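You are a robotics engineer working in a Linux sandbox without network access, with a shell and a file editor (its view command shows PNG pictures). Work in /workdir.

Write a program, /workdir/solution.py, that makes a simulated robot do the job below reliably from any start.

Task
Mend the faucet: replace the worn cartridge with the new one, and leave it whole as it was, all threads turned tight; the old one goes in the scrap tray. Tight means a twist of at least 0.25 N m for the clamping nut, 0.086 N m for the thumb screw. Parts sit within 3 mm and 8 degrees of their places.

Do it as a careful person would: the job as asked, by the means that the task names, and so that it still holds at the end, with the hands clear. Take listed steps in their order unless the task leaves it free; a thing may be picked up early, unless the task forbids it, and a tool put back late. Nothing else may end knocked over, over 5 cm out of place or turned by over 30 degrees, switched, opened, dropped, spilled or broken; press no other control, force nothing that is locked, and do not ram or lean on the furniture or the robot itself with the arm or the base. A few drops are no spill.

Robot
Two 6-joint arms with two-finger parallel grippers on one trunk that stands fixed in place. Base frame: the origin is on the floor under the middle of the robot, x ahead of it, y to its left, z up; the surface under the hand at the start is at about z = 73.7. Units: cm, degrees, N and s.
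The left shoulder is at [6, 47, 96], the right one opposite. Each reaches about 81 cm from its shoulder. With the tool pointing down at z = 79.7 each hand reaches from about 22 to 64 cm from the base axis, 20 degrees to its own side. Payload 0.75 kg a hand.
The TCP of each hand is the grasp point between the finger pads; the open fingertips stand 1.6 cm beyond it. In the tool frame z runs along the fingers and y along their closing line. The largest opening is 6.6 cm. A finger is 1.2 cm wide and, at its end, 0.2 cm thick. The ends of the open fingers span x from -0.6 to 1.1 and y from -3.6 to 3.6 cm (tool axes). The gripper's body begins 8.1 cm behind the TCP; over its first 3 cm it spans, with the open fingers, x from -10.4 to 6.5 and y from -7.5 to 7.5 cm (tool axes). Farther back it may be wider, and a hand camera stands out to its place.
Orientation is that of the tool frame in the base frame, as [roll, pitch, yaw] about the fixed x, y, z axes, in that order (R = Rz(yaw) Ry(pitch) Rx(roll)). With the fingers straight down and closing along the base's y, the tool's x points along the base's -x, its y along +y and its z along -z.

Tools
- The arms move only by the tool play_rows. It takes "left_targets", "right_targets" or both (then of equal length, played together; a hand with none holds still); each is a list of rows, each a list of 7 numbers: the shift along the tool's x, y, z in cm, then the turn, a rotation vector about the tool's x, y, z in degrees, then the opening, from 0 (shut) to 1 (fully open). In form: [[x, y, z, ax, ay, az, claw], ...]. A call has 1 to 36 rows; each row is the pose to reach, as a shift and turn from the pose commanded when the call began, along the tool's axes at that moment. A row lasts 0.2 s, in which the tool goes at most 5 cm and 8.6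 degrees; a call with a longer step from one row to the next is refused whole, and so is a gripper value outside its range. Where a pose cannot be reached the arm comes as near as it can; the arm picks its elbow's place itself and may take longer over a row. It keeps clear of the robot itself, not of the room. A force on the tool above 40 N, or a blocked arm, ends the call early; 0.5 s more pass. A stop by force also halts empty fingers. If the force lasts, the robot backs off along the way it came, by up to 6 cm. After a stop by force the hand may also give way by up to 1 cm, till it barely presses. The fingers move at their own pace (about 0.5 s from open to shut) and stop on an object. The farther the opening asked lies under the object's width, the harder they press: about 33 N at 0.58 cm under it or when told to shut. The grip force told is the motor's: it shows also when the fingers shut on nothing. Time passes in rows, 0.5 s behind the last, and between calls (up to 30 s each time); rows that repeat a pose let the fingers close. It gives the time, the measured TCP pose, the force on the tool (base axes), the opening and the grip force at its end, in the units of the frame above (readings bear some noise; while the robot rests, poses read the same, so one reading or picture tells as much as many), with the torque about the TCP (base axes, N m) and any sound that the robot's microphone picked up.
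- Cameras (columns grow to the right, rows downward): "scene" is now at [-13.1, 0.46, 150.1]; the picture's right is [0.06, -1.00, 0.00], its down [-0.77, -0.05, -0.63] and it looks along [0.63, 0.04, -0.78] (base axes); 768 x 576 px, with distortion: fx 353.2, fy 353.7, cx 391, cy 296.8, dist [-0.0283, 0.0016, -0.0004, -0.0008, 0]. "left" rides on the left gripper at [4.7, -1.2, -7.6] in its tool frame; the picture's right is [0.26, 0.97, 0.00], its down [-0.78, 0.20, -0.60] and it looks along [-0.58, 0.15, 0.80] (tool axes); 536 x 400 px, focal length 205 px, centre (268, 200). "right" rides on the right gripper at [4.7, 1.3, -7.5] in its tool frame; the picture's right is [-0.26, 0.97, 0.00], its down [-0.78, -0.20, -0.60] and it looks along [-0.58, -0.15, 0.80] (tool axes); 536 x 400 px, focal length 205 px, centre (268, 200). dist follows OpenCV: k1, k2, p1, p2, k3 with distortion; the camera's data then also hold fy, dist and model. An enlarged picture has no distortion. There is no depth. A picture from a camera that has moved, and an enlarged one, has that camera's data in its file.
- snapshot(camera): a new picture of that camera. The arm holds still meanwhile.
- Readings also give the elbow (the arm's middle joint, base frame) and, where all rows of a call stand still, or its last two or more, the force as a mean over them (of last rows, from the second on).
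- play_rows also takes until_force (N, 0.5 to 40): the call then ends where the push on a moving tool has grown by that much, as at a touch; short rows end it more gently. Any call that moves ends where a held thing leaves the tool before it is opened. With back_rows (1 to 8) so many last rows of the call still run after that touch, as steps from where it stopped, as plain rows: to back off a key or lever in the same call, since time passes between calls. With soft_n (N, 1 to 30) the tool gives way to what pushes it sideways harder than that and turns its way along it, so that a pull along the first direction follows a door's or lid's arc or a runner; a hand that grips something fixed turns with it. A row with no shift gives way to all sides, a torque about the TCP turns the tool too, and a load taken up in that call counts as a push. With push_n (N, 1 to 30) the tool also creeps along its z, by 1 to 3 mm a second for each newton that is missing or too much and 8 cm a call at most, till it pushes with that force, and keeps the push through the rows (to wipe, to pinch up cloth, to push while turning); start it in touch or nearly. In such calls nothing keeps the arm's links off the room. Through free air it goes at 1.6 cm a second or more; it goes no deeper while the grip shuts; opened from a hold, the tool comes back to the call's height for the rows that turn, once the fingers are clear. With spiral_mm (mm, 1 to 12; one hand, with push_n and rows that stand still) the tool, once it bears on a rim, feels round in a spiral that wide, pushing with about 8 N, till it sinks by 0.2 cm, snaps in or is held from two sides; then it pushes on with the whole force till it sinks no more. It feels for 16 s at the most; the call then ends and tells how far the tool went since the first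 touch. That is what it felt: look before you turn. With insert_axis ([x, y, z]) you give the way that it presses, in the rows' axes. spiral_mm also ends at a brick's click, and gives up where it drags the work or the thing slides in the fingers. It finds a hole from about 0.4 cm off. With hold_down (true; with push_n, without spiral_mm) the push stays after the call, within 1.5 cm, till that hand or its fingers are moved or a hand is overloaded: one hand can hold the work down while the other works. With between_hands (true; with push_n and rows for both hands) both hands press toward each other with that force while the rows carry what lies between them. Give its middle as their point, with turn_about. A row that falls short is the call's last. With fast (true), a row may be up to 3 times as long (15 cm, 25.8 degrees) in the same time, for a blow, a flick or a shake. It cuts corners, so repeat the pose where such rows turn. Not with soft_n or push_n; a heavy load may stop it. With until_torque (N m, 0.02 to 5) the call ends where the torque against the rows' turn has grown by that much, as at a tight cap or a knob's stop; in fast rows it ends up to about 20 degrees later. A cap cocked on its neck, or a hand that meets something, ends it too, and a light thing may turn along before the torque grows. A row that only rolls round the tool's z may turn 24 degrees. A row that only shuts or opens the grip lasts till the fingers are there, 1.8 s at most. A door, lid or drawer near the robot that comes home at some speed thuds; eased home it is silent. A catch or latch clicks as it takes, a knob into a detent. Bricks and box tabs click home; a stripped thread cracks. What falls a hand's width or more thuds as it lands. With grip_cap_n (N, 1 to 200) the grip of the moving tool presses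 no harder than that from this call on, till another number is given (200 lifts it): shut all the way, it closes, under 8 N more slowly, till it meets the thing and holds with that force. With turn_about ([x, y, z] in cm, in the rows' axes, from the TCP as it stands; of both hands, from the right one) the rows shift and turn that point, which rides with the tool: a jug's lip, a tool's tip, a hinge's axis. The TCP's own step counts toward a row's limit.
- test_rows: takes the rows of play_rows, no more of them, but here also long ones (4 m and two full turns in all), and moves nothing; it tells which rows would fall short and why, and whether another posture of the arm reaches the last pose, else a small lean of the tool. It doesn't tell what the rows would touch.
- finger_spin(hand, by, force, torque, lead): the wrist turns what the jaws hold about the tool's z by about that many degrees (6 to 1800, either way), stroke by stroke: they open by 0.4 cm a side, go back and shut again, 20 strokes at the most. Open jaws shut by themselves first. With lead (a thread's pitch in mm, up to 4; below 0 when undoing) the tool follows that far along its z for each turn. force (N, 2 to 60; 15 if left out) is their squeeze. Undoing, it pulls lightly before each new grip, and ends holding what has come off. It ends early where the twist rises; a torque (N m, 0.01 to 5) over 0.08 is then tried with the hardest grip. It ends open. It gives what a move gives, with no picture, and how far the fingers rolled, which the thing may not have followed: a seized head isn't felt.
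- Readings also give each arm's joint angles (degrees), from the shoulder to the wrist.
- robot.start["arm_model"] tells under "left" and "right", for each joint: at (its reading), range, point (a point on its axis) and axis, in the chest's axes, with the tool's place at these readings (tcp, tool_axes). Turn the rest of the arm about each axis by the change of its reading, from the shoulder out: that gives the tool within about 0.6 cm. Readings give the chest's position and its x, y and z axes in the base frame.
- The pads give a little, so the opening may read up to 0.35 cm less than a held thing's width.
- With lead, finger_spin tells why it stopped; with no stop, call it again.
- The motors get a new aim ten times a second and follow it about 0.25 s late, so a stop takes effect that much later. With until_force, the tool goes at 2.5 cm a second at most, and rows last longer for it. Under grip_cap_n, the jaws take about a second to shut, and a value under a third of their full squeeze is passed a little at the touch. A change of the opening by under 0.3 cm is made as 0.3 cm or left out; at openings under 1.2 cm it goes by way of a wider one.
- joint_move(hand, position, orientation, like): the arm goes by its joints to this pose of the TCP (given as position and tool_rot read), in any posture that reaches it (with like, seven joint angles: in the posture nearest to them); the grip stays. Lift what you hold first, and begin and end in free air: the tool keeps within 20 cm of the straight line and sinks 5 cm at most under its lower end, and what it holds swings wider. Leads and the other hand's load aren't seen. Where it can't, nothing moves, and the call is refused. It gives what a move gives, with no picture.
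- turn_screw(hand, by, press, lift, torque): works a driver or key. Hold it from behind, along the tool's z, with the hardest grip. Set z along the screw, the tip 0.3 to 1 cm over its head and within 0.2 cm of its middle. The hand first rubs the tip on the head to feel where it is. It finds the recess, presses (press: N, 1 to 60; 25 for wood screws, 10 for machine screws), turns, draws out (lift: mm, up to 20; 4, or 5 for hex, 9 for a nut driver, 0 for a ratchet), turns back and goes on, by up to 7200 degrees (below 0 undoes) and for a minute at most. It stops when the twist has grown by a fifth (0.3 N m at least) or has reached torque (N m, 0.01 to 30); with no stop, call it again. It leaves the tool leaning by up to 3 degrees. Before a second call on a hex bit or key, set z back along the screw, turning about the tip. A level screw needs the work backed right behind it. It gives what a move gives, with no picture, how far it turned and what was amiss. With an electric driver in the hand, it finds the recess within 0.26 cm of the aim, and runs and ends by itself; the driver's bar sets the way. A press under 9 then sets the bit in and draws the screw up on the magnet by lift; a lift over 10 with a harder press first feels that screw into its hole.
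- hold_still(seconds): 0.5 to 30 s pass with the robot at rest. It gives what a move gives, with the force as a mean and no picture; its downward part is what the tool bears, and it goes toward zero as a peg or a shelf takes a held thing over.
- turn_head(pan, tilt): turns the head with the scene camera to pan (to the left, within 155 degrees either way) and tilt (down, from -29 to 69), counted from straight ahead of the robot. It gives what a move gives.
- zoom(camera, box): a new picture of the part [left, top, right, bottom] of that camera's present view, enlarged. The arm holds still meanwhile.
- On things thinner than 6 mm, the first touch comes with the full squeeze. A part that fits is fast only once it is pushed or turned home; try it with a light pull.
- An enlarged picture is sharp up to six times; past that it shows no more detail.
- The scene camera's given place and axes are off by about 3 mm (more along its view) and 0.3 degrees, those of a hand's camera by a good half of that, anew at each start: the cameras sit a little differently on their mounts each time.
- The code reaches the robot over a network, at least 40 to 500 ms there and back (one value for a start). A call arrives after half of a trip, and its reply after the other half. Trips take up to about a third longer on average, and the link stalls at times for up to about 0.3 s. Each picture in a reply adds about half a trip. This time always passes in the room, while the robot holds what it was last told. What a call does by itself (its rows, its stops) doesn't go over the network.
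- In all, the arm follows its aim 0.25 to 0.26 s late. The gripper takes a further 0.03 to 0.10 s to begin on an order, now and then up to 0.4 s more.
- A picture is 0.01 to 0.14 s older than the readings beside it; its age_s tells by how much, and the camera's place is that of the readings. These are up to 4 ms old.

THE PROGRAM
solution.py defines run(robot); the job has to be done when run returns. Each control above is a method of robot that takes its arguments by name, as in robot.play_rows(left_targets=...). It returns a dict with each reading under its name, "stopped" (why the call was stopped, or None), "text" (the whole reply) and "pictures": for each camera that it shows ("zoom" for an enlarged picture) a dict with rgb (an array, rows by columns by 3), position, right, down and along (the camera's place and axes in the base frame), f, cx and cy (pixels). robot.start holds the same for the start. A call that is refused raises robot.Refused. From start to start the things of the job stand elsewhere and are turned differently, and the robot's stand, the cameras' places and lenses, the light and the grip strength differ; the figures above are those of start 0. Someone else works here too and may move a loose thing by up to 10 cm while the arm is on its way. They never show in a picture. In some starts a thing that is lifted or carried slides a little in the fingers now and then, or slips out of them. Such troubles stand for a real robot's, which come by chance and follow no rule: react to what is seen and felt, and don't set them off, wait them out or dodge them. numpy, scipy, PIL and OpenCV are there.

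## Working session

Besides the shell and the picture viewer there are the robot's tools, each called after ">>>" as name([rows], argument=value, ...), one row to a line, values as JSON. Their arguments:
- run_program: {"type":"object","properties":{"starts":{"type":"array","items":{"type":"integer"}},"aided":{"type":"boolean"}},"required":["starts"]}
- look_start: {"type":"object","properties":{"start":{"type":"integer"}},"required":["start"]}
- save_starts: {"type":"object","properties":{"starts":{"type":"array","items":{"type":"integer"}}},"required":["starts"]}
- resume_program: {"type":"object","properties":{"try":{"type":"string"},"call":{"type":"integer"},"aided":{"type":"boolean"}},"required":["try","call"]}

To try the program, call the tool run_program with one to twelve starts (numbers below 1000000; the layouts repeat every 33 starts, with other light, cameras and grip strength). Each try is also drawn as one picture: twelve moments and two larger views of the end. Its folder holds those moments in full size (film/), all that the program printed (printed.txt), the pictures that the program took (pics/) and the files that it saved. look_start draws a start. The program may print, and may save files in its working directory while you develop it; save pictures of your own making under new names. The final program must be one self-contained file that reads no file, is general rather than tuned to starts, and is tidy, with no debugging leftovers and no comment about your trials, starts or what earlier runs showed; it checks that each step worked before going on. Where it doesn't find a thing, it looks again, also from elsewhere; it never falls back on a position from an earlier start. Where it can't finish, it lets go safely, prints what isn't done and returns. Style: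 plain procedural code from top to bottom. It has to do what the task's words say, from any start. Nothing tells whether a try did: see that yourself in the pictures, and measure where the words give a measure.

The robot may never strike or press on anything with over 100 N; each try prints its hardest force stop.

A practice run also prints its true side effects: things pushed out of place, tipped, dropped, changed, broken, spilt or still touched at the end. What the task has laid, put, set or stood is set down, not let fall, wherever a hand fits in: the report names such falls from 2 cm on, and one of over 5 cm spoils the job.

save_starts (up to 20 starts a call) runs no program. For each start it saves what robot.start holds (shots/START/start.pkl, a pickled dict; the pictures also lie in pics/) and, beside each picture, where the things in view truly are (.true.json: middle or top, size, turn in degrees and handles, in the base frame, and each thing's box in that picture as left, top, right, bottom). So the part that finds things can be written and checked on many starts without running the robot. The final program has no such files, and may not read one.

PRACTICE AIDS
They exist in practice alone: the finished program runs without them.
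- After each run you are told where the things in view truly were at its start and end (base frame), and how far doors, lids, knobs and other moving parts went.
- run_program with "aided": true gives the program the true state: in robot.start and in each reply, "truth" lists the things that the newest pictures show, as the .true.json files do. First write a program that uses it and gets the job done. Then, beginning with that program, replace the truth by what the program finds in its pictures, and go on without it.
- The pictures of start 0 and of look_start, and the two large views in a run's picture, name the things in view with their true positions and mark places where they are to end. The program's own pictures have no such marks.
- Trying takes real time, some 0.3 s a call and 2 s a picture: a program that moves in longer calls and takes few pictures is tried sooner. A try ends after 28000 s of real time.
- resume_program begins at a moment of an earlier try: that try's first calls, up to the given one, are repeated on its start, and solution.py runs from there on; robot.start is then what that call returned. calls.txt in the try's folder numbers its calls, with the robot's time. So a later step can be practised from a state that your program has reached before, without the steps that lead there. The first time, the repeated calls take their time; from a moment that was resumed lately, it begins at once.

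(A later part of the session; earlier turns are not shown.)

```bash
cd /workdir && cat src/b_shapes.py src/d_arm.py src/e_look.py
```

```text
# ---------------------------------------------------------------- the things of the job
# Each frame has z up along the thing's axis. The spout and the handle point along -x, the cartridge's two lugs along y.

STAND = [box((-7.5, 7.5), (-10, 10), (3.59, 6.13), 0.4),
         box((-9.91, 9.91), (6.02, 10), (0.1, 3.59), 0.4), box((-9.91, 9.91), (-10, -6.02), (0.1, 3.59), 0.4),
         lathe([(2.86, 6.13), (2.86, 6.655)], [1], 0.3), lathe([(2.567, 6.85), (2.567, 13.395)], [1], 0.3),
         solid([[x, y, z - drop] for x, z in ((-2, 10.49), (-11, 10.89)) for y in (-1.58, 1.58) for drop in (0, 1.6)],
               [segment([-3, y, 9.99], [-10, y, 10.29], 0.4) for y in (-1.58, 1.58)]),
         lathe([(1.836, 13.395), (1.836, 14.56)]), mark(1.545, 14.56)]
HANDLE_SECTION = [(-0.915, 0.3), (0.915, 0.3), (-0.6, 0), (0.6, 0), (-0.6, 0.6), (0.6, 0.6)]
CARTRIDGE = [lathe([(1.51, 0), (1.51, 3.17)]), lathe([(1.0, 3.17), (1.0, 4.29)]),
             box((-0.49, 0.49), (-0.49, 0.49), (4.29, 6.6), 0.12), mark(0.21, 6.6),
             box((-0.27, 0.27), (-1.83, -1.3), (1.245, 1.98), 0.12), box((-0.27, 0.27), (1.3, 1.83), (1.245, 1.98), 0.12)]
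SHAPE = {
    "worn cartridge": CARTRIDGE,
    "new cartridge": CARTRIDGE,
    "nut": [lathe([(2.228, 0), (2.228, 2.357), (2.1, 2.484)], [0, 2]), mark(1.106, 2.484), mark(1.86, 0)],
    "dome": [lathe([(2.562, 0)] + [(1.579 + 0.983 * np.cos(a), 2.627 + 0.983 * np.sin(a)) for a in np.linspace(0, np.pi / 2, 10)], [0]),
             mark(1.232, 3.61), mark(2.35, 0)],
    "lever": [lathe([(1.964, 0), (1.964, 2.19), (1.749, 2.406)]),
              mark(0.18, 2.406, -1.21, 0.605), mark(0.18, 2.406, -1.21, -0.605), mark(0.25, 2.406),
              solid([[x, y, z - drop] for x, z in ((-1.7, 1.89), (-8.47, 3.05)) for y, drop in HANDLE_SECTION],
                    [segment([-1.7, y, 1.89 - drop], [-8.47, y, 3.05 - drop], 0.3) for y, drop in HANDLE_SECTION[:4]])],
    "screw": [lathe([(0.88, 0), (0.88, 1.237), (0.805, 1.313)], [0, 2], 0.12), lathe([(0.2, -1.2), (0.2, 0)], [0])],
}
SEAT = {"worn cartridge": 12.6, "new cartridge": 12.6, "nut": 13.71, "dome": 13.4, "lever": 17.25, "screw": 19.66}
LYING = [(90, roll) for roll in (0, 40, 140, 180, 220, 320)]
RESTS = {"worn cartridge": [(0, 0), *LYING], "new cartridge": [(0, 0), *LYING],  # ways to rest: tipped about y, rolled about the axis
         "nut": [(0, 0), (90, 0), (180, 0)], "dome": [(0, 0), (90, 0), (180, 0)], "screw": [(90, 0), (180, 0)],
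         "lever": [(0, 0), (-20, 0), (184, 0), (90, 97), (90, -97)]}
TRAY = [box((-6.5, 6.5), (-5, 5), (0, 0.4), 1), box((-6.5, 6.5), (-5, -4.7), (0, 2.8)), box((-6.5, 6.5), (4.7, 5), (0, 2.8)),
        box((-6.5, -6.2), (-5, 5), (0, 2.8)), box((6.2, 6.5), (-5, 5), (0, 2.8))]
LEAFLET = [solid([[z * 0.51 + x, y, z] for x in (0, 0.1) for y in np.linspace(-21, 21, 22) for z in np.linspace(0, 26.5, 16)],
                 [box((0, 0.1), (-21, 21), (0, 29.7), 1, frame(axes=turn([0, 27, 0])))["edges"]])]
PLINTH = [box((8, 19), (-60, 60), (80, 83), 0.5)]  # the robot's own, in the base frame


def faucet_shape(parts):
    """The stand with these parts on it, each given with its height over its seat."""
    return STAND + [piece for name, height in parts.items() for piece in lifted(SHAPE[name], SEAT[name] + height)]


@lru_cache
def finger_shape(width):
    blade = [(x, y, 1.65) for x in (-0.65, 0.68) for y in (-0.03, 0.3)] + [(x, y, -4.3) for x in (-2.1, 2.1) for y in (-0.03, 3)]
    root = [(x, y, z) for x in (-3, 3) for y in (0.6, 3.2) for z in (-4.3, -8)]
    return [solid([[x, side * (width / 2 + y), z] for x, y, z in corners]) for corners in (blade, root) for side in (-1, 1)]


@lru_cache
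def hand_shape(width):
    return finger_shape(width) + [box((-10.9, 7), (-8, 8), (-22, -7.6)), box((3, 7), (-3.2, 3.2), (-10, -6.3))]


def points_of(shape, pose):
    return apply(pose, np.vstack([np.vstack([piece["corners"], piece["edges"][::3, :3]]) for piece in shape]))


# ---------------------------------------------------------------- the arms
# arm.aim is the commanded pose and arm.angles are the joints as read. arm.errors tell how the arm truly differs:
# six joint offsets, a shift of its foot, and a shift and turn of its camera. All other poses are true ones.

FULL_WIDTH = 6.6
FLANGE = turn([0, 90, 0])
STIFFNESS = np.array([75.0, 460, 400, 18, 65, 18])  # N cm per degree
USUAL_LAG = np.array([[-0.15, -1.7, -0.85, -0.15, -0.2, -0.25], [0.15, -0.3, -0.05, 0.15, 0.15, 0.2]])  # of each joint, either way
LAG_SPREAD = np.array([0.25, 1.1, 1.3, 0.55, 0.6, 0.6])


def chain(arm, angles):
    """The tool's pose at these joint angles, and each joint's axis and place."""
    axes, place, joints = np.eye(3), arm.shoulder, []
    for angle, axis, link in zip(angles, (2, 1, 1, 0, 1, 0), (0, arm.links[0], arm.links[1], 0, 0, arm.links[2])):
        joints.append((axes[:, axis], place))
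        axes = axes @ turn(np.eye(3)[axis] * angle)
        place = place + axes[:, 0] * link
    return frame(place, axes @ FLANGE), joints


def leverage(arm, angles):
    """How far the tool rises for a radian of each joint."""
    tool, joints = chain(arm, angles)
    return np.array([np.cross(axis, tool[:3, 3] - place)[2] for axis, place in joints])


def joint_angles(arm, pose):
    upper, fore, hand = arm.links
    wrist = pose[:3, 3] - hand * pose[:3, 2] - arm.shoulder
    elbow = np.arccos(np.clip((wrist @ wrist - upper ** 2 - fore ** 2) / (2 * upper * fore), -1, 1))
    lift = np.arctan2(wrist[2], np.hypot(*wrist[:2])) + np.arctan2(fore * np.sin(elbow), upper + fore * np.cos(elbow))
    heading = np.arctan2(wrist[1], wrist[0])
    rest = turn([0, np.degrees(lift - elbow), 0]) @ turn([0, 0, -np.degrees(heading)]) @ pose[:3, :3] @ FLANGE.T
    return np.degrees([heading, -lift, elbow, np.arctan2(rest[1, 0], -rest[2, 0]),
                       np.arccos(np.clip(rest[0, 0], -1, 1)), np.arctan2(rest[0, 1], rest[0, 2])])


def make_arm(robot, side):
    model = robot.start["arm_model"][side]
    chest = frame(robot.start["chest position"], np.transpose(robot.start["chest axes"]))
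    corners = apply(chest, [model["point"][1], model["point"][3], model["point"][5], model["tcp"]])
    arm = SimpleNamespace(robot=robot, side=side, shoulder=corners[0], links=np.linalg.norm(np.diff(corners, axis=0), axis=1),
                          errors=np.zeros(15), sightings=[], opening=FULL_WIDTH, aim=None, held=None, hold=None, span=0,
                          snapped=False, sought=None, view=robot.start["pictures"][side], lag=USUAL_LAG.copy())
    note(arm, robot.start)
    tool, joints = chain(arm, arm.angles)
    arm.camera = arm.mount = inverse(tool) @ camera_pose(robot.start["pictures"][side])
    arm.limits = np.array([sorted(angle + np.sign(axis @ chest[:3, :3] @ model["axis"][j]) * (np.array(model["range"][j]) - model["at"][j]))
                           for j, angle, (axis, _) in zip((0, 1, 3, 4, 5, 6), arm.angles, joints)]).T
    return arm


def note(arm, reply):
    axes = Rotation.from_euler("xyz", reply[arm.side + "_tool_rot"], degrees=True).as_matrix()
    arm.angles = joint_angles(arm, frame(reply[arm.side + "_position"], axes))
    arm.width, arm.torque = reply[arm.side + "_grip_width"], np.array(reply[arm.side + "_torque"])
    arm.posture = list(reply[arm.side + "_joint angles"])
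    arm.snapped |= "snap" in (reply.get("heard") or "")
    return reply


def true_pose(arm, angles, errors):
    return frame(errors[6:9]) @ chain(arm, angles + errors[:6])[0]


def tool_pose(arm):
    return true_pose(arm, arm.angles, arm.errors)


def angles_for(arm, pose):
    return joint_angles(arm, frame(-arm.errors[6:9]) @ pose) - arm.errors[:6]


def reaches(arm, pose):
    angles = angles_for(arm, pose)
    return angles[2] > 24 and angles[4] > 20 and (angles > arm.limits[0] + 4).all() and (angles < arm.limits[1] - 4).all()


def heading_to(arm, place):
    return float(np.degrees(np.arctan2(place[1] - arm.shoulder[1], place[0] - arm.shoulder[0])))


def pointing_down(place, yaw=0.0, lean=0.0):
    """The tool facing along yaw with its camera behind it, and its fingers swung forward from the vertical by lean."""
    return frame(place, turn([0, 0, yaw]) @ turn([0, 180 - lean, 0]))


def swing_to(arm, pose):
    """Go by the joints, after which the commanded pose is known."""
    arm.aim = chain(arm, angles_for(arm, pose) + arm.lag.mean(axis=0))[0]
    note(arm, arm.robot.joint_move(hand=arm.side, position=arm.aim[:3, 3].tolist(), like=arm.posture,
                                   orientation=Rotation.from_matrix(arm.aim[:3, :3]).as_euler("xyz", degrees=True).tolist()))


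def between(start, goal, step, swing):
    """Poses on the straight way to the goal, at most step cm and swing degrees apart."""
    shift, rotation = goal[:3, 3] - start[:3, 3], turn_of(inverse(start) @ goal)
    count = max(1, int(np.ceil(max(length(shift) / step, length(rotation) / swing))))
    return [frame(start[:3, 3] + shift * k / count, start[:3, :3] @ turn(rotation * k / count)) for k in range(1, count + 1)]


def has_lost(arm):
    return arm.held and arm.width < 0.6 * arm.span


def play(arm, aims):
    """Command these poses one after the other; tells whether the robot let all of them run."""
    aims = [pose for a, b in zip([arm.aim] + aims, aims) for pose in between(a, b, 6, 24)]
    for first in range(0, len(aims), 36):
        steps = [inverse(arm.aim) @ pose for pose in aims[first:first + 36]]
        rows = [np.r_[step[:3, 3], turn_of(step), arm.opening / FULL_WIDTH].tolist() for step in steps]
        stopped = note(arm, arm.robot.play_rows(fast=True, **{arm.side + "_targets": rows}))["stopped"]
        arm.aim = aims[first:first + 36][-1]
        if stopped:
            swing_to(arm, tool_pose(arm))
        if has_lost(arm):
            raise Mishap(f"the {arm.held} slipped out of the fingers")
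        if stopped:
            return False
    return True


def follow(arm, path, push=None):
    """Lead the tool along these poses, commanding each joint ahead by the lag that its friction and load give it.

    With push, the tool may be in touch and bears down by that many newtons; without, the lags are learnt anew at the end.
    """
    last, way, aims = arm.angles, np.zeros(6), []
    for pose in path:
        angles = angles_for(arm, pose)
        way, last = np.clip(way + (angles - last) / 0.08, -1, 1), angles
        order = angles + arm.lag.mean(axis=0) + way * (arm.lag[1] - arm.lag[0]) / 2
        if push:
            order -= push * leverage(arm, angles) / STIFFNESS
        aims.append(chain(arm, order)[0])
    start = arm.angles  # dev
    done = play(arm, aims + aims[-1:])
    TRACE.append((arm.side, start, last, way, order, arm.angles, push, len(path), len(LOG) + BASE))  # dev
    if push is None:
        if not done:
            raise Mishap("the arm met something on its way")
        for j in np.flatnonzero((abs(way) == 1) & (abs(last - arm.angles) < 1.5)):
            arm.lag[int(way[j] > 0), j] += 0.6 * (last - arm.angles)[j]
        arm.lag = np.clip(arm.lag, USUAL_LAG - LAG_SPREAD, USUAL_LAG + LAG_SPREAD)


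def move(arm, goal, step=3.0, push=None):
    follow(arm, between(tool_pose(arm), goal, step, 10), push)


def settle(arm, goal, within=0.08):
    for attempt in range(7):
        miss = length((tool_pose(arm) - goal)[:3, 3] * [1, 1, 0.5])
        if miss < within and length(turn_of(inverse(goal) @ tool_pose(arm))) < 0.8:
            return
        if attempt > 1 and miss > 0.3 or attempt == 6: print("   settle", attempt, (tool_pose(arm) - goal)[:3, 3])  # dev
        if miss > 0.5 and attempt > 2:
            raise Mishap("something holds the hand up")
        move(arm, goal, 1.0)


def set_grip(arm, opening, force=200):
    arm.opening = opening
    note(arm, arm.robot.play_rows(grip_cap_n=force, **{arm.side + "_targets": [[0, 0, 0, 0, 0, 0, opening / FULL_WIDTH]] * 2}))


# ---------------------------------------------------------------- looking with a hand's camera

ERROR_SIZES = np.array([1, 0.7, 0.7, 3, 3, 2, 0.4, 0.4, 0.4, 0.2, 0.2, 0.15, 0.2, 0.2, 0.2])


def hand_picture(arm):
    return arm.robot.snapshot(camera=arm.side)["pictures"][arm.side]


def seen_from(arm, pose):
    return inverse(tool_pose(arm) @ arm.camera) @ pose


def finger_cover(arm):
    return finger_shape(arm.width), inverse(arm.camera)


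def shape_of(job, name):
    """A part's shape, with the screw where that rides in the lever."""
    return SHAPE[name] + (lifted(SHAPE["screw"], 2.41) if name == "lever" and job.screw_in_lever else [])


def hand_covers(job, arm):
    return [finger_cover(arm)] + ([(shape_of(job, arm.held), inverse(arm.camera) @ arm.hold)] if arm.held else [])


def sight(job, arm, picture=None):
    """Tell from the faucet in the hand's picture where the hand truly is, and correct the arm's errors by that."""
    picture = picture or hand_picture(arm)
    covers = hand_covers(job, arm)
    doubt = (-4, 0, 4) if len(arm.sightings) < 2 else (0,)
    guesses = [seen_from(arm, turned(job.faucet, [x, y, z], tool_pose(arm)[:3, 3])) for x in doubt for y in doubt for z in doubt]
    pose, support = search(picture, faucet_shape(job.mounted), guesses, 20, [1, 1, 1, 5, 5, 5], covers, (0, 0, 15))
    if support < 0.52:
        print("   sight failed %.2f" % support)  # dev
        return False
    arm.sightings.append((arm.angles, pose @ frame(UP * 17)))

    def misses(errors):
        camera, result = frame(errors[9:12], turn(errors[12:])) @ arm.mount, [errors / ERROR_SIZES / 2]
        for angles, seen in arm.sightings:
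            gap = inverse(raised(job.faucet, 17)) @ true_pose(arm, angles, errors) @ camera @ seen
            result.append(np.r_[gap[:3, 3] / 0.08, turn_of(gap) / 0.4] * 15 / length(seen[:3, 3]))
        return np.hstack(result)

    before = misses(arm.errors)[-6:] * [.08, .08, .08, .4, .4, .4]  # dev
    arm.errors = least_squares(misses, arm.errors, loss="soft_l1", x_scale=ERROR_SIZES, max_nfev=25, ftol=1e-4).x
    arm.camera = frame(arm.errors[9:12], turn(arm.errors[12:])) @ arm.mount
    print("   sight %.2f" % support, before, misses(arm.errors)[-6:] * [.08, .08, .08, .4, .4, .4])  # dev
    return True


def close_up(robot, camera, view, points, margin):
    """An enlarged picture of these points, given in the frame of a camera whose whole picture is like view."""
    pixels, size = project(view, points), np.array(view["rgb"].shape[1::-1])
    half = size * np.clip(((np.ptp(pixels, axis=0) + 2 * margin) / size).max(), 1 / 6, 1) / 2
    middle = np.clip((pixels.min(axis=0) + pixels.max(axis=0)) / 2, half, size - half)
    return robot.zoom(camera=camera, box=np.round(np.r_[middle - half, middle + half]).astype(int).tolist())["pictures"]["zoom"]


def hand_close_up(arm, shape, pose, margin):
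    return close_up(arm.robot, arm.side, arm.view, points_of(shape, pose), margin)


def slack_in(pose, shifts, turns):
    """Slacks along and about the outer axes, taken over to the axes of this pose."""
    return np.sqrt(np.square([shifts, turns]) @ pose[:3, :3] ** 2).ravel()


def check_hold(job, arm):
    """Measure anew how the held part lies in the fingers, in which it may have slid."""
    shape, centre = shape_of(job, arm.held), apply(inverse(arm.hold), [0, 0, 1])
    covers = [finger_cover(arm), (STAND, seen_from(arm, job.faucet))]
    picture = hand_close_up(arm, shape, inverse(arm.camera) @ arm.hold, 35)
    for span in (12, 36):
        guesses = [inverse(arm.camera) @ turned(arm.hold, [0, a, 0], [0, 0, 1]) for a in range(-span, span + 1, 6)]
        pose, support = search(picture, shape, guesses, 2 * span, slack_in(arm.hold, [0.3, 0.15, 0.3], [1.5, 5, 3]), covers, centre)
        print("   hold %s %.2f" % (arm.held, support), (arm.camera @ pose)[:3, 3], "change", (arm.camera @ pose - arm.hold)[:3, 3], turn_of(arm.camera @ pose @ inverse(arm.hold)))  # dev
        keep(picture, shape, pose, covers, "hold %.2f" % support)  # dev
        if support > 0.4:
            arm.hold = arm.camera @ pose
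            return


def look_at_loose(job, arm, name, span):
    """Measure anew where a part lies; tells whether it was seen near its known place."""
    shape, known, height = shape_of(job, name), job.loose[name], TIP[name] + 1
    standing = tilt_of(known) < 1
    rolls = (0,) if name in ROUND else (0, -10, 10) if standing else range(-45, 46, 15)
    guesses = [seen_from(arm, turned(known @ upright(0, roll), UP * yaw, apply(known, UP * height)))
               for roll in rolls for yaw in ((0,) if standing else (0, -10, 10))]
    covers = [finger_cover(arm), (faucet_shape(job.mounted), seen_from(arm, job.faucet))]
    picture = hand_close_up(arm, shape, guesses[0], 40)
    slack = slack_in(known, [1, 1, 0.5], [1.5, 1.5, 10] if standing else [10, 10, 10])
    pose, support = search(picture, shape, guesses, span, slack, covers, UP * height)
    keep(picture, shape, pose, covers, "loose %.2f" % support)  # dev
    pose = tool_pose(arm) @ arm.camera @ pose
    print("   loose %s %.2f" % (name, support), pose[:3, 3], "change", (pose - job.loose[name])[:3, 3], turn_of(pose @ inverse(job.loose[name])))  # dev
    if support > 0.35:
        job.loose[name] = levelled(pose, height)
    return support > 0.35
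```

```bash
cd /workdir && cat dev/x17.py dev/x8.py dev/tru.py dev/calls.py; ls runs | tail -8; ls runs/042_start24; wc runs/042_start24/dev.txt
```

```text
def main(robot):
    job = new_job(robot); JOB[:] = [job]
    for arm in job.arms.values(): swing_to(arm, rest_pose(arm))
    s0 = np.array(TRUTH['thumb screw']['centre']); l0 = TRUTH['faucet lever']['centre'][2]
    persist(job, survey, 'new cartridge')
    arm = job.worker; rng = np.random.default_rng(int(s0[0] * 100))
    def st():
        s, l = (TRUTH[n] for n in ('thumb screw', 'faucet lever'))
        return '%.1f/%d(%d,%d,%d)/%d' % (l['centre'][2] - l0, l['tilt'], *np.round((np.array(s['centre']) - s0) * 10), s['tilt'])
    for k in range(3):
        persist(job, remove, 'lever')
        look_at_loose(job, arm, 'lever', 30)
        place = raised(job.loose['lever'], 2.41); a = rng.integers(0, 360)
        tool = place @ grip_on('screw', yaw_of(inverse(place) @ tool_pose(arm)) + 180, 0)
        set_grip(arm, 3.5); move(arm, tool, 1.0); settle(arm, tool, 0.12); grasp(arm, 'screw', place)
        move(arm, frame(0.45 * turn([0, 0, a])[0] + UP * 0.15) @ tool, 0.2, push=0); release(arm)
        move(arm, raised(tool, 4), 1.0)
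        while not deliver(job, 'lever', [arm], put_on): pass
        tell(k, len(LOG), a, st())
        persist(job, install, 'lever'); persist(job, tighten, 'screw')
        tell('  ->', len(LOG), st())
def main(robot):
    real_run(robot)
"""python3 dev/tru.py RUN first last names..."""
import sys,pickle,glob,numpy as np
d=glob.glob('/workdir/runs/%s*'%sys.argv[1])[0]
L=pickle.load(open(d+'/log.pkl','rb')); last=None
for i in range(int(sys.argv[2]),min(int(sys.argv[3]),len(L))+1):
    n,kw,r,_=L[i-1]
    s=' | '.join('%s %s %s %s'%(t['name'].split()[-1][:5],t['centre'],t.get('yaw'),t.get('tilt')) for t in r.get('truth') or [] if any(a in t['name'] for a in sys.argv[4:]))
    if s!=last and s: print(i,s,r.get('left_tool_rot',''),r.get('heard') or ''); last=s
"""python3 dev/calls.py RUN first last"""
import sys,pickle,glob,numpy as np
np.set_printoptions(precision=2,suppress=True,linewidth=220)
d=glob.glob('/workdir/runs/%s*'%sys.argv[1])[0]
L=pickle.load(open(d+'/log.pkl','rb')); T={t[-1]:t for t in pickle.load(open(d+'/trace.pkl','rb'))}
base=int(sys.argv[4]) if len(sys.argv)>4 else 0
for i in range(int(sys.argv[2]),int(sys.argv[3])+1):
    n,kw,r,_=L[i-1-base]
    s='right' if 'right_targets' in kw or kw.get('hand')=='right' else 'left'
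    if s+'_position' not in r or n in('zoom','snapshot'): print(i,n); continue
    rows=kw.get(s+'_targets')
    print(i,n[:4],s[0],len(rows) if rows else '', 'op %.2f'%(rows[-1][6]*6.6) if rows else '',r[s+'_position'],'F',np.round(r[s+'_force']),'w',r[s+'_grip_width'],'STOP' if r.get('stopped') else '', *(('way',T[i][3].round(1),'miss',T[i][2]-T[i][5],'ord',T[i][4]-T[i][2]) if i in T else ()))
041_start29
041_start30
041_start32
042_start24
042_start26
042_start27
042_start29
042_start32
calls.txt
check.pkl
dev.txt
film
film.png
fits.pkl
log.pkl
pics
printed.txt
solution.py
trace.pkl
  221  2615 14885 runs/042_start24/dev.txt
```

```bash
cd /workdir && python3 dev/tru.py 042_start24 100 215 "thumb screw" "faucet lever" | cut -c1-170; echo; grep -n "" runs/042_start24/dev.txt | sed -n 60,130p | cut -c1-200
```

```text
100 lever [37.0, 9.7, 95.9] -82.0 1 | screw [40.3, 10.2, 96.8] 97.0 1 [-178.1, 1.5, 163.4] 
101 lever [37.0, 9.7, 95.8] -82.0 1 | screw [40.3, 10.2, 96.8] 97.0 1  
102 lever [37.0, 9.7, 95.8] -82.0 2 | screw [40.2, 10.2, 96.8] 97.0 2 [-178.7, 1.6, 163.5] 
103 lever [37.1, 9.9, 95.6] -83.0 2 | screw [40.4, 10.3, 96.6] 97.0 2 [-179.0, 1.9, 162.9] 
104 lever [37.1, 9.8, 94.9] -82.0 2 | screw [40.4, 10.3, 95.9] 97.0 2 [-179.0, 1.6, 163.2] 
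105 lever [37.1, 9.8, 94.2] -82.0 2 | screw [40.3, 10.3, 95.2] 97.0 2 [-178.7, 1.7, 163.3] 
106 lever [37.1, 9.6, 93.4] -80.0 3 | screw [39.9, 10.3, 94.6] 106.0 3 [-178.8, 1.8, 162.9] 
107 lever [37.2, 9.4, 93.2] -76.0 2 | screw [40.0, 10.4, 94.6] 109.0 2 [-179.0, 1.9, 162.1] 
108 lever [37.2, 9.4, 93.3] -76.0 1 | screw [40.0, 10.5, 94.9] 109.0 1 [-178.6, 2.1, 163.1] 
110 lever [37.1, 9.7, 93.2] -82.0 5 | screw [40.0, 10.4, 94.9] 103.0 6 [-178.5, 2.3, 163.0] 
111 lever [37.1, 9.7, 93.4] -82.0 5 | screw [40.0, 10.4, 94.9] 103.0 5 [-178.5, 2.0, 162.9] 
112 lever [37.1, 9.7, 93.6] -82.0 6 | screw [40.0, 10.3, 94.9] 103.0 6 [-178.5, 3.7, 178.0] 
113 lever [37.1, 9.7, 93.6] -82.0 7 | screw [39.9, 10.3, 94.9] 103.0 7 [-178.5, 3.7, 178.0] 
114 lever [37.1, 9.7, 93.7] -81.0 6 | screw [39.9, 10.3, 94.9] 104.0 6  
115 lever [37.1, 9.7, 93.6] -82.0 7 | screw [39.9, 10.3, 94.9] 104.0 8  
116 lever [37.1, 9.7, 93.7] -82.0 7 | screw [39.9, 10.3, 94.9] 103.0 7  
117 lever [37.1, 9.8, 93.7] -83.0 5 | screw [39.9, 10.4, 94.9] 102.0 6 [-178.3, 3.7, 178.0] 
118 lever [37.1, 9.7, 93.6] -82.0 6 | screw [39.9, 10.3, 94.9] 103.0 7 [177.2, 1.4, 42.3] 
119 lever [37.1, 9.7, 93.7] -81.0 7 | screw [39.9, 10.3, 94.9] 104.0 7  
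120 lever [37.1, 9.7, 93.6] -82.0 6 | screw [39.9, 10.3, 94.9] 104.0 7 [177.4, 1.4, 42.3] 
121 lever [37.1, 9.7, 93.6] -82.0 7 | screw [39.9, 10.3, 94.9] 103.0 6 [177.4, 1.5, 42.3] 
122 lever [37.1, 9.7, 93.6] -82.0 5 | screw [39.9, 10.4, 94.9] 104.0 5 [177.4, 1.4, 42.3] 
123 lever [37.1, 9.7, 93.6] -82.0 7 | screw [39.9, 10.3, 94.9] 103.0 7 [177.3, 1.5, 42.3] 
124 lever [37.2, 9.8, 93.9] -83.0 4 | screw [40.2, 10.3, 94.9] 101.0 2 [177.7, 1.5, 42.6] 
125 lever [37.1, 9.7, 93.6] -82.0 5 | screw [40.1, 10.3, 94.9] 123.0 4 [-177.8, -1.2, -137.7] 
126 lever [37.1, 9.7, 93.4] -82.0 6 | screw [40.0, 10.3, 94.9] 123.0 6 [-177.9, -1.3, -137.8] 
127 lever [37.1, 9.7, 93.5] -82.0 6 | screw [40.0, 10.3, 94.9] 124.0 7 [-177.8, -1.2, -137.7] 
128 lever [37.1, 9.7, 93.6] -81.0 6 | screw [40.0, 10.3, 94.9] 125.0 8 [-177.8, -1.3, -137.8] 
129 lever [37.1, 9.8, 93.6] -82.0 5 | screw [40.0, 10.4, 94.9] 124.0 5 [-177.8, -1.4, -137.8] 
130 lever [37.1, 9.7, 93.6] -82.0 7 | screw [40.0, 10.3, 94.9] 124.0 7 [-177.2, 1.6, 164.4] 
131 lever [37.1, 9.7, 93.6] -82.0 6 | screw [40.0, 10.3, 94.9] 123.0 7  
133 lever [37.1, 9.7, 93.7] -81.0 6 | screw [40.0, 10.3, 94.9] 125.0 7 [-177.2, 1.9, 164.5] 
134 lever [37.1, 9.6, 93.7] -80.0 3 | screw [40.0, 10.4, 94.9] 125.0 2 [-177.4, 1.8, 164.5] 
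135 lever [37.1, 9.6, 94.2] -80.0 3 | screw [40.0, 10.4, 95.3] 125.0 2 [-177.5, 1.6, 164.5] 
136 lever [37.1, 9.6, 94.6] -80.0 3 | screw [40.0, 10.4, 95.7] 125.0 2 [-177.7, 1.3, 164.4] 
137 lever [37.1, 9.6, 95.2] -80.0 3 | screw [40.0, 10.4, 96.3] 126.0 2 [-177.7, 1.3, 164.4] 
138 lever [37.0, 9.7, 95.6] -80.0 3 | screw [40.0, 10.5, 96.8] 126.0 2 [-177.8, 1.2, 164.4] 
139 lever [37.1, 9.6, 95.8] -80.0 3 | screw [40.0, 10.4, 96.9] 125.0 3 [-177.7, 1.4, 164.4] 
140 lever [37.1, 9.6, 95.8] -80.0 3 | screw [40.0, 10.4, 96.9] 126.0 2  
141 lever [37.1, 9.7, 96.1] -82.0 1 | screw [40.1, 10.4, 97.1] 123.0 1 [-177.2, -0.3, 162.3] 
142 lever [37.1, 9.7, 96.1] -82.0 1 | screw [40.1, 10.4, 97.1] 124.0 1  
143 lever [37.0, 9.8, 95.5] -82.0 0 | screw [40.0, 10.5, 96.5] 123.0 0 [-176.9, -0.6, 161.8] 
144 lever [37.1, 9.7, 95.0] -82.0 1 | screw [40.1, 10.4, 96.0] 123.0 1 [-176.8, -0.2, 161.9] 
145 lever [37.1, 9.7, 94.2] -82.0 1 | screw [40.1, 10.4, 95.2] 123.0 1 [-177.0, -0.3, 161.9] 
146 lever [37.2, 9.7, 93.9] -81.0 0 | screw [40.2, 10.4, 94.9] 125.0 1 [-176.8, 0.0, 162.1] 
147 lever [37.2, 9.6, 93.9] -79.0 1 | screw [40.1, 10.4, 94.9] 126.0 2 [-176.6, 0.3, 162.2] 
148 lever [37.2, 9.5, 93.9] -78.0 1 | screw [40.0, 10.4, 94.9] 127.0 1 [-176.6, 0.2, 162.4] 
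149 lever [37.2, 9.5, 93.7] -78.0 1 | screw [40.0, 10.4, 94.9] 127.0 1 [-176.7, 0.2, 162.0] 
150 lever [37.2, 9.5, 93.7] -78.0 1 | screw [40.0, 10.4, 94.9] 127.0 0 [-176.6, 0.3, 162.1] 
151 lever [37.1, 9.7, 93.5] -82.0 6 | screw [39.9, 10.3, 94.9] 123.0 5 [-176.7, 0.2, 162.0] 
152 lever [37.1, 9.7, 93.6] -82.0 7 | screw [39.9, 10.3, 94.9] 123.0 7 [-176.7, 0.0, 161.9] 
153 lever [37.1, 9.7, 93.6] -82.0 6 | screw [39.9, 10.4, 94.9] 134.0 6 [-178.6, 4.3, 177.8] 
154 lever [37.0, 9.8, 93.6] -82.0 6 | screw [39.9, 10.6, 94.9] 133.0 5 [-178.6, 4.3, 177.8] 
155 lever [37.1, 9.7, 93.7] -82.0 4 | screw [39.9, 10.4, 94.9] 134.0 4  
156 lever [37.1, 9.7, 93.6] -82.0 6 | screw [39.9, 10.4, 94.9] 134.0 6  
158 lever [37.1, 9.7, 93.7] -81.0 5 | screw [39.9, 10.4, 94.9] 134.0 4 [-178.6, 4.2, 178.1] 
159 lever [37.1, 9.7, 93.6] -82.0 6 | screw [39.9, 10.4, 94.9] 134.0 6 [177.1, 1.2, 42.3] 
160 lever [37.1, 9.7, 93.7] -82.0 6 | screw [39.9, 10.4, 94.9] 134.0 6  
161 lever [37.1, 9.7, 93.7] -81.0 5 | screw [39.9, 10.4, 94.9] 134.0 5 [177.1, 1.2, 42.1] 
162 lever [37.1, 9.7, 93.7] -82.0 7 | screw [39.9, 10.3, 94.9] 134.0 6 [177.3, 1.3, 42.1] 
163 lever [37.1, 9.5, 93.9] -78.0 1 | screw [40.0, 10.5, 94.9] 137.0 1 [177.2, 1.4, 42.1] 
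164 lever [37.1, 9.7, 93.6] -82.0 6 | screw [39.9, 10.4, 94.9] 134.0 6 [177.2, 1.4, 42.1] 
165 lever [37.1, 9.7, 93.7] -82.0 5 | screw [39.9, 10.4, 94.9] 133.0 6 [177.4, 1.3, 42.1] 
166 lever [37.2, 9.7, 93.8] -82.0 5 | screw [40.1, 10.3, 94.9] 147.0 4 [177.9, 1.0, 42.6] 
167 lever [37.1, 9.7, 93.7] -82.0 5 | screw [39.9, 10.4, 94.9] 133.0 6 [177.1, 0.6, 46.3] 
168 lever [37.1, 9.7, 93.7] -82.0 6 | screw [40.0, 10.4, 94.9] 133.0 6 [177.2, 0.6, 46.3] 
169 lever [37.1, 9.7, 93.6] -82.0 6 | screw [40.0, 10.3, 94.9] 134.0 6 [177.2, 0.5, 46.3] 
170 lever [37.1, 9.7, 93.7] -82.0 6 | screw [40.0, 10.4, 94.9] 134.0 5 [-178.7, 3.3, 177.6] 
171 lever [37.1, 9.7, 93.7] -82.0 5 | screw [40.0, 10.3, 94.9] 133.0 6 [-178.7, 3.3, 177.6] 
172 lever [37.1, 9.7, 93.6] -82.0 5 | screw [40.0, 10.4, 94.9] 134.0 5  
173 lever [37.1, 9.7, 93.6] -82.0 7 | screw [40.0, 10.3, 94.9] 134.0 8  
174 lever [37.1, 9.7, 93.6] -82.0 6 | screw [40.0, 10.3, 94.9] 133.0 7  
175 lever [37.1, 9.8, 93.7] -83.0 4 | screw [40.0, 10.5, 94.9] 132.0 4 [-178.7, 3.3, 177.6] 
176 lever [37.1, 9.8, 93.7] -82.0 5 | screw [39.9, 10.4, 94.9] 134.0 4 [177.1, 1.2, 42.0] 
177 lever [37.1, 9.7, 93.7] -82.0 7 | screw [40.0, 10.3, 94.9] 133.0 7  
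178 lever [37.1, 9.7, 93.6] -82.0 6 | screw [40.0, 10.3, 94.9] 134.0 7 [177.1, 1.2, 41.8] 
179 lever [37.1, 9.8, 93.7] -82.0 5 | screw [40.0, 10.5, 94.9] 133.0 2 [177.0, 1.1, 42.2] 
180 lever [37.1, 10.2, 93.9] -90.0 1 | screw [40.2, 10.5, 94.9] 125.0 1 [177.7, 1.3, 43.0] 
181 lever [37.1, 9.7, 93.6] -82.0 6 | screw [40.0, 10.3, 94.9] 153.0 7 [-176.4, -0.4, -136.5] 
182 lever [37.1, 9.7, 93.6] -81.0 6 | screw [40.0, 10.3, 94.9] 153.0 6 [-176.3, -0.3, -136.6] 
183 lever [37.1, 9.7, 93.7] -82.0 5 | screw [40.0, 10.3, 94.9] 154.0 7 [-176.3, -0.1, -136.5] 
184 lever [37.1, 9.7, 93.7] -82.0 5 | screw [40.0, 10.3, 94.9] 153.0 5 [-179.1, 2.8, 177.7] 
185 lever [37.1, 9.7, 93.6] -82.0 6 | screw [40.0, 10.4, 94.9] 153.0 6 [-179.1, 2.8, 177.7] 
186 lever [37.1, 9.7, 93.7] -81.0 5 | screw [40.0, 10.3, 94.9] 154.0 6  
187 lever [37.1, 9.7, 93.6] -82.0 6 | screw [40.0, 10.3, 94.9] 153.0 7  
188 lever [37.1, 9.7, 93.6] -81.0 6 | screw [40.0, 10.3, 94.9] 154.0 7  
189 lever [37.1, 9.7, 93.6] -82.0 7 | screw [40.0, 10.3, 94.9] 153.0 8 [-179.1, 2.8, 177.7] 
194 lever [37.1, 9.7, 93.5] -82.0 5 | screw [40.0, 10.3, 94.9] 133.0 6 [177.4, 0.7, 43.0] 
195 lever [37.1, 9.7, 93.5] -82.0 6 | screw [40.0, 10.3, 94.9] 133.0 7 [177.5, 0.7, 43.0] 
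196 lever [37.1, 9.7, 93.7] -81.0 5 | screw [39.9, 10.4, 94.9] 134.0 5 [-178.8, 3.0, 178.9] 
197 lever [37.1, 9.7, 93.6] -82.0 6 | screw [39.9, 10.4, 94.9] 133.0 6 [-178.8, 3.0, 178.9] 
198 lever [37.0, 9.8, 93.7] -82.0 5 | screw [39.9, 10.5, 94.9] 133.0 4  
199 lever [37.1, 9.7, 93.6] -82.0 7 | screw [39.9, 10.3, 94.9] 134.0 7  
200 lever [37.1, 9.7, 93.6] -82.0 6 | screw [39.9, 10.4, 94.9] 133.0 7  
201 lever [37.1, 9.7, 93.7] -82.0 7 | screw [39.9, 10.4, 94.9] 134.0 7 [-178.8, 3.0, 178.9] 
202 lever [37.1, 9.7, 93.6] -82.0 6 | screw [39.9, 10.4, 94.9] 133.0 6  
203 lever [37.1, 9.7, 93.7] -81.0 6 | screw [39.9, 10.4, 94.9] 134.0 6  
204 lever [37.1, 9.7, 93.6] -81.0 6 | screw [39.9, 10.4, 94.9] 134.0 6  
205 lever [37.1, 9.7, 93.7] -82.0 7 | screw [39.9, 10.3, 94.9] 134.0 7 [-178.7, 3.0, 178.9] 
206 lever [37.1, 9.7, 93.7] -82.0 5 | screw [39.9, 10.4, 94.9] 134.0 6 [177.2, 0.8, 43.1] 
207 lever [37.1, 9.7, 93.6] -81.0 6 | screw [39.9, 10.4, 94.9] 134.0 6  
208 lever [37.1, 9.7, 93.7] -82.0 6 | screw [39.9, 10.4, 94.9] 134.0 5 [177.2, 0.8, 42.9] 
209 lever [37.1, 9.7, 93.7] -82.0 5 | screw [39.9, 10.4, 94.9] 134.0 6 [176.4, 0.8, 43.0] 
210 lever [37.1, 9.7, 93.7] -82.0 6 | screw [39.9, 10.4, 94.9] 134.0 6 [177.3, 1.0, 42.6] 
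211 lever [37.1, 9.7, 93.6] -82.0 7 | screw [39.9, 10.3, 94.9] 134.0 7 [177.5, 1.0, 43.1] 
212 lever [37.1, 9.7, 93.6] -82.0 6 | screw [39.9, 10.4, 94.9] 134.0 6 [-178.5, 3.8, 178.6] 
213 lever [37.1, 9.8, 93.7] -82.0 5 | screw [39.9, 10.5, 94.9] 134.0 4 [-178.5, 3.8, 178.6] 
214 lever [37.1, 9.7, 93.6] -82.0 7 | screw [39.9, 10.4, 94.9] 134.0 7  
215 lever [37.1, 9.7, 93.6] -82.0 6 | screw [39.9, 10.4, 94.9] 134.0 5  

60:   insert lever 0 -0.13
61:     true faucet lever [37.2, 9.4, 93.2] -76.0 2 [91.5, 94.9]
62:      down 5 0 [ 0.08 -0.04 -0.45] [0.1, -0.5, 0.3] [37.2, 9.4, 93.3]
63:     true faucet lever [37.1, 9.7, 93.2] -82.0 5 [91.3, 95.2]
64:0 111 168 0.2/5(-4,2,7)/5
65:== checkpoint 111 install lever
66:   seat lever 0.76 [0.04 0.04 0.69] [ 4.32 -4.13  0.14] [0.23 0.23 0.46 0.28 0.22 0.23 0.23 0.47 0.28 0.24 0.45 0.45 0.74 0.52 0.44 0.37]
67:     true faucet lever [37.1, 9.7, 93.7] -82.0 7 [91.5, 95.8]
68:strokes screw 0 -144 36
69:   sight 0.59 [-0.13 -0.06 -0.05  0.23 -0.59 -0.24] [-0.1  -0.04 -0.04  0.16 -0.46 -0.2 ]
70:[124] grasp screw t 217.3 [40.88 10.67 96.83] z [-0.43  0.37] yaw -135.6 F [-0.05, -0.23, -0.83] T [0.03, 0.25, 0.11] w 1.75 30.3
71:[125] turned 10.29 t 220.7 [41.14 11.02 96.6 ] z [-0.31  0.64] yaw 44.1 F [-11.2, 12.4, -0.4] T [0.19, 0.47, -0.02] w 1.78 34.9
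72:     true thumb screw [40.1, 10.3, 94.9] 123.0 4 [93.6, 96.3]
73:   sight 0.64 [-0.1  -0.11 -0.08  0.18 -0.26  0.06] [-0.08 -0.08 -0.07  0.13 -0.19  0.05]
74:[134] grasp lever t 234.4 [41.12 10.67 94.11] z [0.12 0.04] yaw -13.9 F [-2.07, 2.09, 2.28] T [-0.14, 0.03, 0.06] w 3.74 32.3
75:[135] pulled 1 0.43 t 236.0 [41.12 10.67 94.55] z [-0.05  0.19] yaw -13.9 F [6.3, -6.2, -2.5] T [0.22, 0.21, -0.01] w 3.72 32.0
76:     true faucet lever [37.1, 9.6, 94.2] -80.0 3 [92.3, 96.0]
77:   hold lever 0.64 [-0.07 -0.02  1.84] change [-0.06  0.01 -0.  ] [-0.31 -2.23 -2.28]
78:     true faucet lever [37.1, 9.6, 95.8] -80.0 3 [94.0, 97.6]
79:Trying again: the lever didn't sit right
80:[140] MISHAP the lever didn't sit right
81:== checkpoint 140 install lever
82:   hold lever 0.64 [-0.07 -0.01  1.85] change [0.   0.01 0.01] [-0.22  0.07 -0.06]
83:      down 0 0 [ 0.04 -0.02  1.77] [4.4, -3.7, 2.8] [37.1, 9.7, 95.0]
84:      down 0 0 [ 0.02 -0.03  0.98] [0.6, -0.8, 3.8] [37.1, 9.7, 94.2]
85:      down 0 0 [ 0.07 -0.02  0.6 ] [5.0, -3.8, 9.2] [37.2, 9.7, 93.9]
86:      down 0 0 [ 0.12 -0.01  0.37] [-1.2, 3.5, 7.6] [37.2, 9.6, 93.9]
87:      down 0 0 [ 0.12 -0.05  0.14] [-3.6, 6.1, 6.5] [37.2, 9.5, 93.9]
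88:   insert lever 0 0.14
89:     true faucet lever [37.2, 9.5, 93.9] -78.0 1 [92.2, 95.5]
90:      down 5 0 [ 0.14 -0.01 -0.2 ] [3.2, -2.4, 0.8] [37.2, 9.5, 93.7]
91:     true faucet lever [37.1, 9.7, 93.5] -82.0 6 [91.4, 95.6]
92:   seat lever 0.76 [0.04 0.01 0.65] [ 2.86 -4.34  0.03] [0.24 0.22 0.48 0.26 0.24 0.45 0.4  0.75 0.54 0.24 0.46 0.49 0.75 0.54 0.44 0.38]
93:     true faucet lever [37.1, 9.7, 93.6] -82.0 6 [91.5, 95.8]
94:strokes screw 0 -144 36
95:   sight 0.57 [-0.08 -0.02 -0.01  0.31 -0.55 -0.54] [-0.05 -0.02 -0.01  0.24 -0.42 -0.49]
96:[163] grasp screw t 284.9 [41.18 10.67 96.36] z [-0.17 -0.  ] yaw -136.1 F [-2.66, 3.04, 2.1] T [-0.12, -0.32, -0.02] w 3.62 32.7
97:[166] grasp screw t 288.8 [41.06 10.86 96.98] z [-0.32  0.79] yaw -135.5 F [-2.42, 3.08, -0.62] T [-0.05, 0.61, 0.04] w 1.75 33.0
98:   [167] play_rows stopped in row 1 (left hand): the held thing left the tool; the commanded pose is now the  []
99:Trying again: the screw slipped out of the fingers
100:[168] MISHAP the screw slipped out of the fingers
101:== checkpoint 168 install lever
102:   seat lever 0.76 [0.03 0.02 0.65] [ 4.88 -4.15  0.14] [0.23 0.24 0.3  0.45 0.25 0.23 0.24 0.29 0.33 0.25 0.27 0.29 0.36 0.38 0.31 0.31]
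103:     true faucet lever [37.1, 9.7, 93.6] -82.0 6 [91.5, 95.7]
104:strokes screw 0 -144 36
105:   sight 0.57 [-0.05 -0.05  0.05  0.36 -0.39 -0.29] [-0.04 -0.04  0.04  0.29 -0.29 -0.26]
106:[180] grasp screw t 315.1 [40.7  10.59 96.48] z [-0.44  0.43] yaw -135.1 F [-1.98, 1.57, 5.44] T [0.08, 0.19, 0.2] w 1.75 32.7
107:   [181] play_rows stopped in row 13 (left hand): the held thing left the tool; the commanded pose is now the []
108:Trying again: the screw slipped out of the fingers
109:[182] MISHAP the screw slipped out of the fingers
110:== checkpoint 182 install lever
111:   seat lever 0.79 [0.05 0.04 0.65] [ 5.08 -4.73 -0.06] [0.23 0.23 0.47 0.27 0.24 0.24 0.23 0.74 0.27 0.24 0.29 0.32 0.74 0.51 0.29 0.34]
112:     true faucet lever [37.1, 9.7, 93.6] -81.0 6 [91.5, 95.7]
113:strokes screw 0 -144 36
114:   sight 0.57 [ 0.   -0.03  0.02  0.17 -0.13 -0.11] [ 0.   -0.03  0.02  0.13 -0.1  -0.09]
115:   [194] play_rows stopped in row 2 (left hand): the held thing left the tool; the commanded pose is now the  []
116:[194] grasp screw t 344.1 [41.97 11.64 96.55] z [0.09 0.58] yaw -135.1 F [-2.05, 2.76, 5.21] T [-0.22, -0.22, 0.0] w 0.0 24.7
117:Trying again: the fingers didn't get hold of the screw
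118:[195] MISHAP the fingers didn't get hold of the screw
119:== checkpoint 195 install lever
120:   seat screw 0.50 [0.   0.02 0.28] [-0.09 -4.39  0.02] [0.42 0.42 0.42 0.42 0.28 0.15 0.29 0.29 0.22 0.13 0.15 0.06 0.05 0.13 0.14 0.14]
121:     true thumb screw [39.9, 10.4, 94.9] 133.0 7 [93.5, 96.3]
122:   seat lever 0.78 [0.05 0.03 0.68] [ 4.91 -4.92 -0.16] [0.24 0.24 0.47 0.28 0.25 0.23 0.24 0.71 0.28 0.25 0.33 0.42 0.74 0.49 0.28 0.33]
123:     true faucet lever [37.1, 9.7, 93.6] -81.0 6 [91.5, 95.8]
124:strokes screw 0 -144 36
125:   sight 0.56 [-0.04  0.01  0.03  0.12 -0.19 -0.44] [-0.03  0.    0.03  0.11 -0.16 -0.4 ]
126:   settle 2 [ 0.52  0.68 -0.25]
127:   settle 3 [0.45 0.69 0.02]
128:Trying again: something holds the hand up
129:[211] MISHAP something holds the hand up
130:== checkpoint 211 install lever
```

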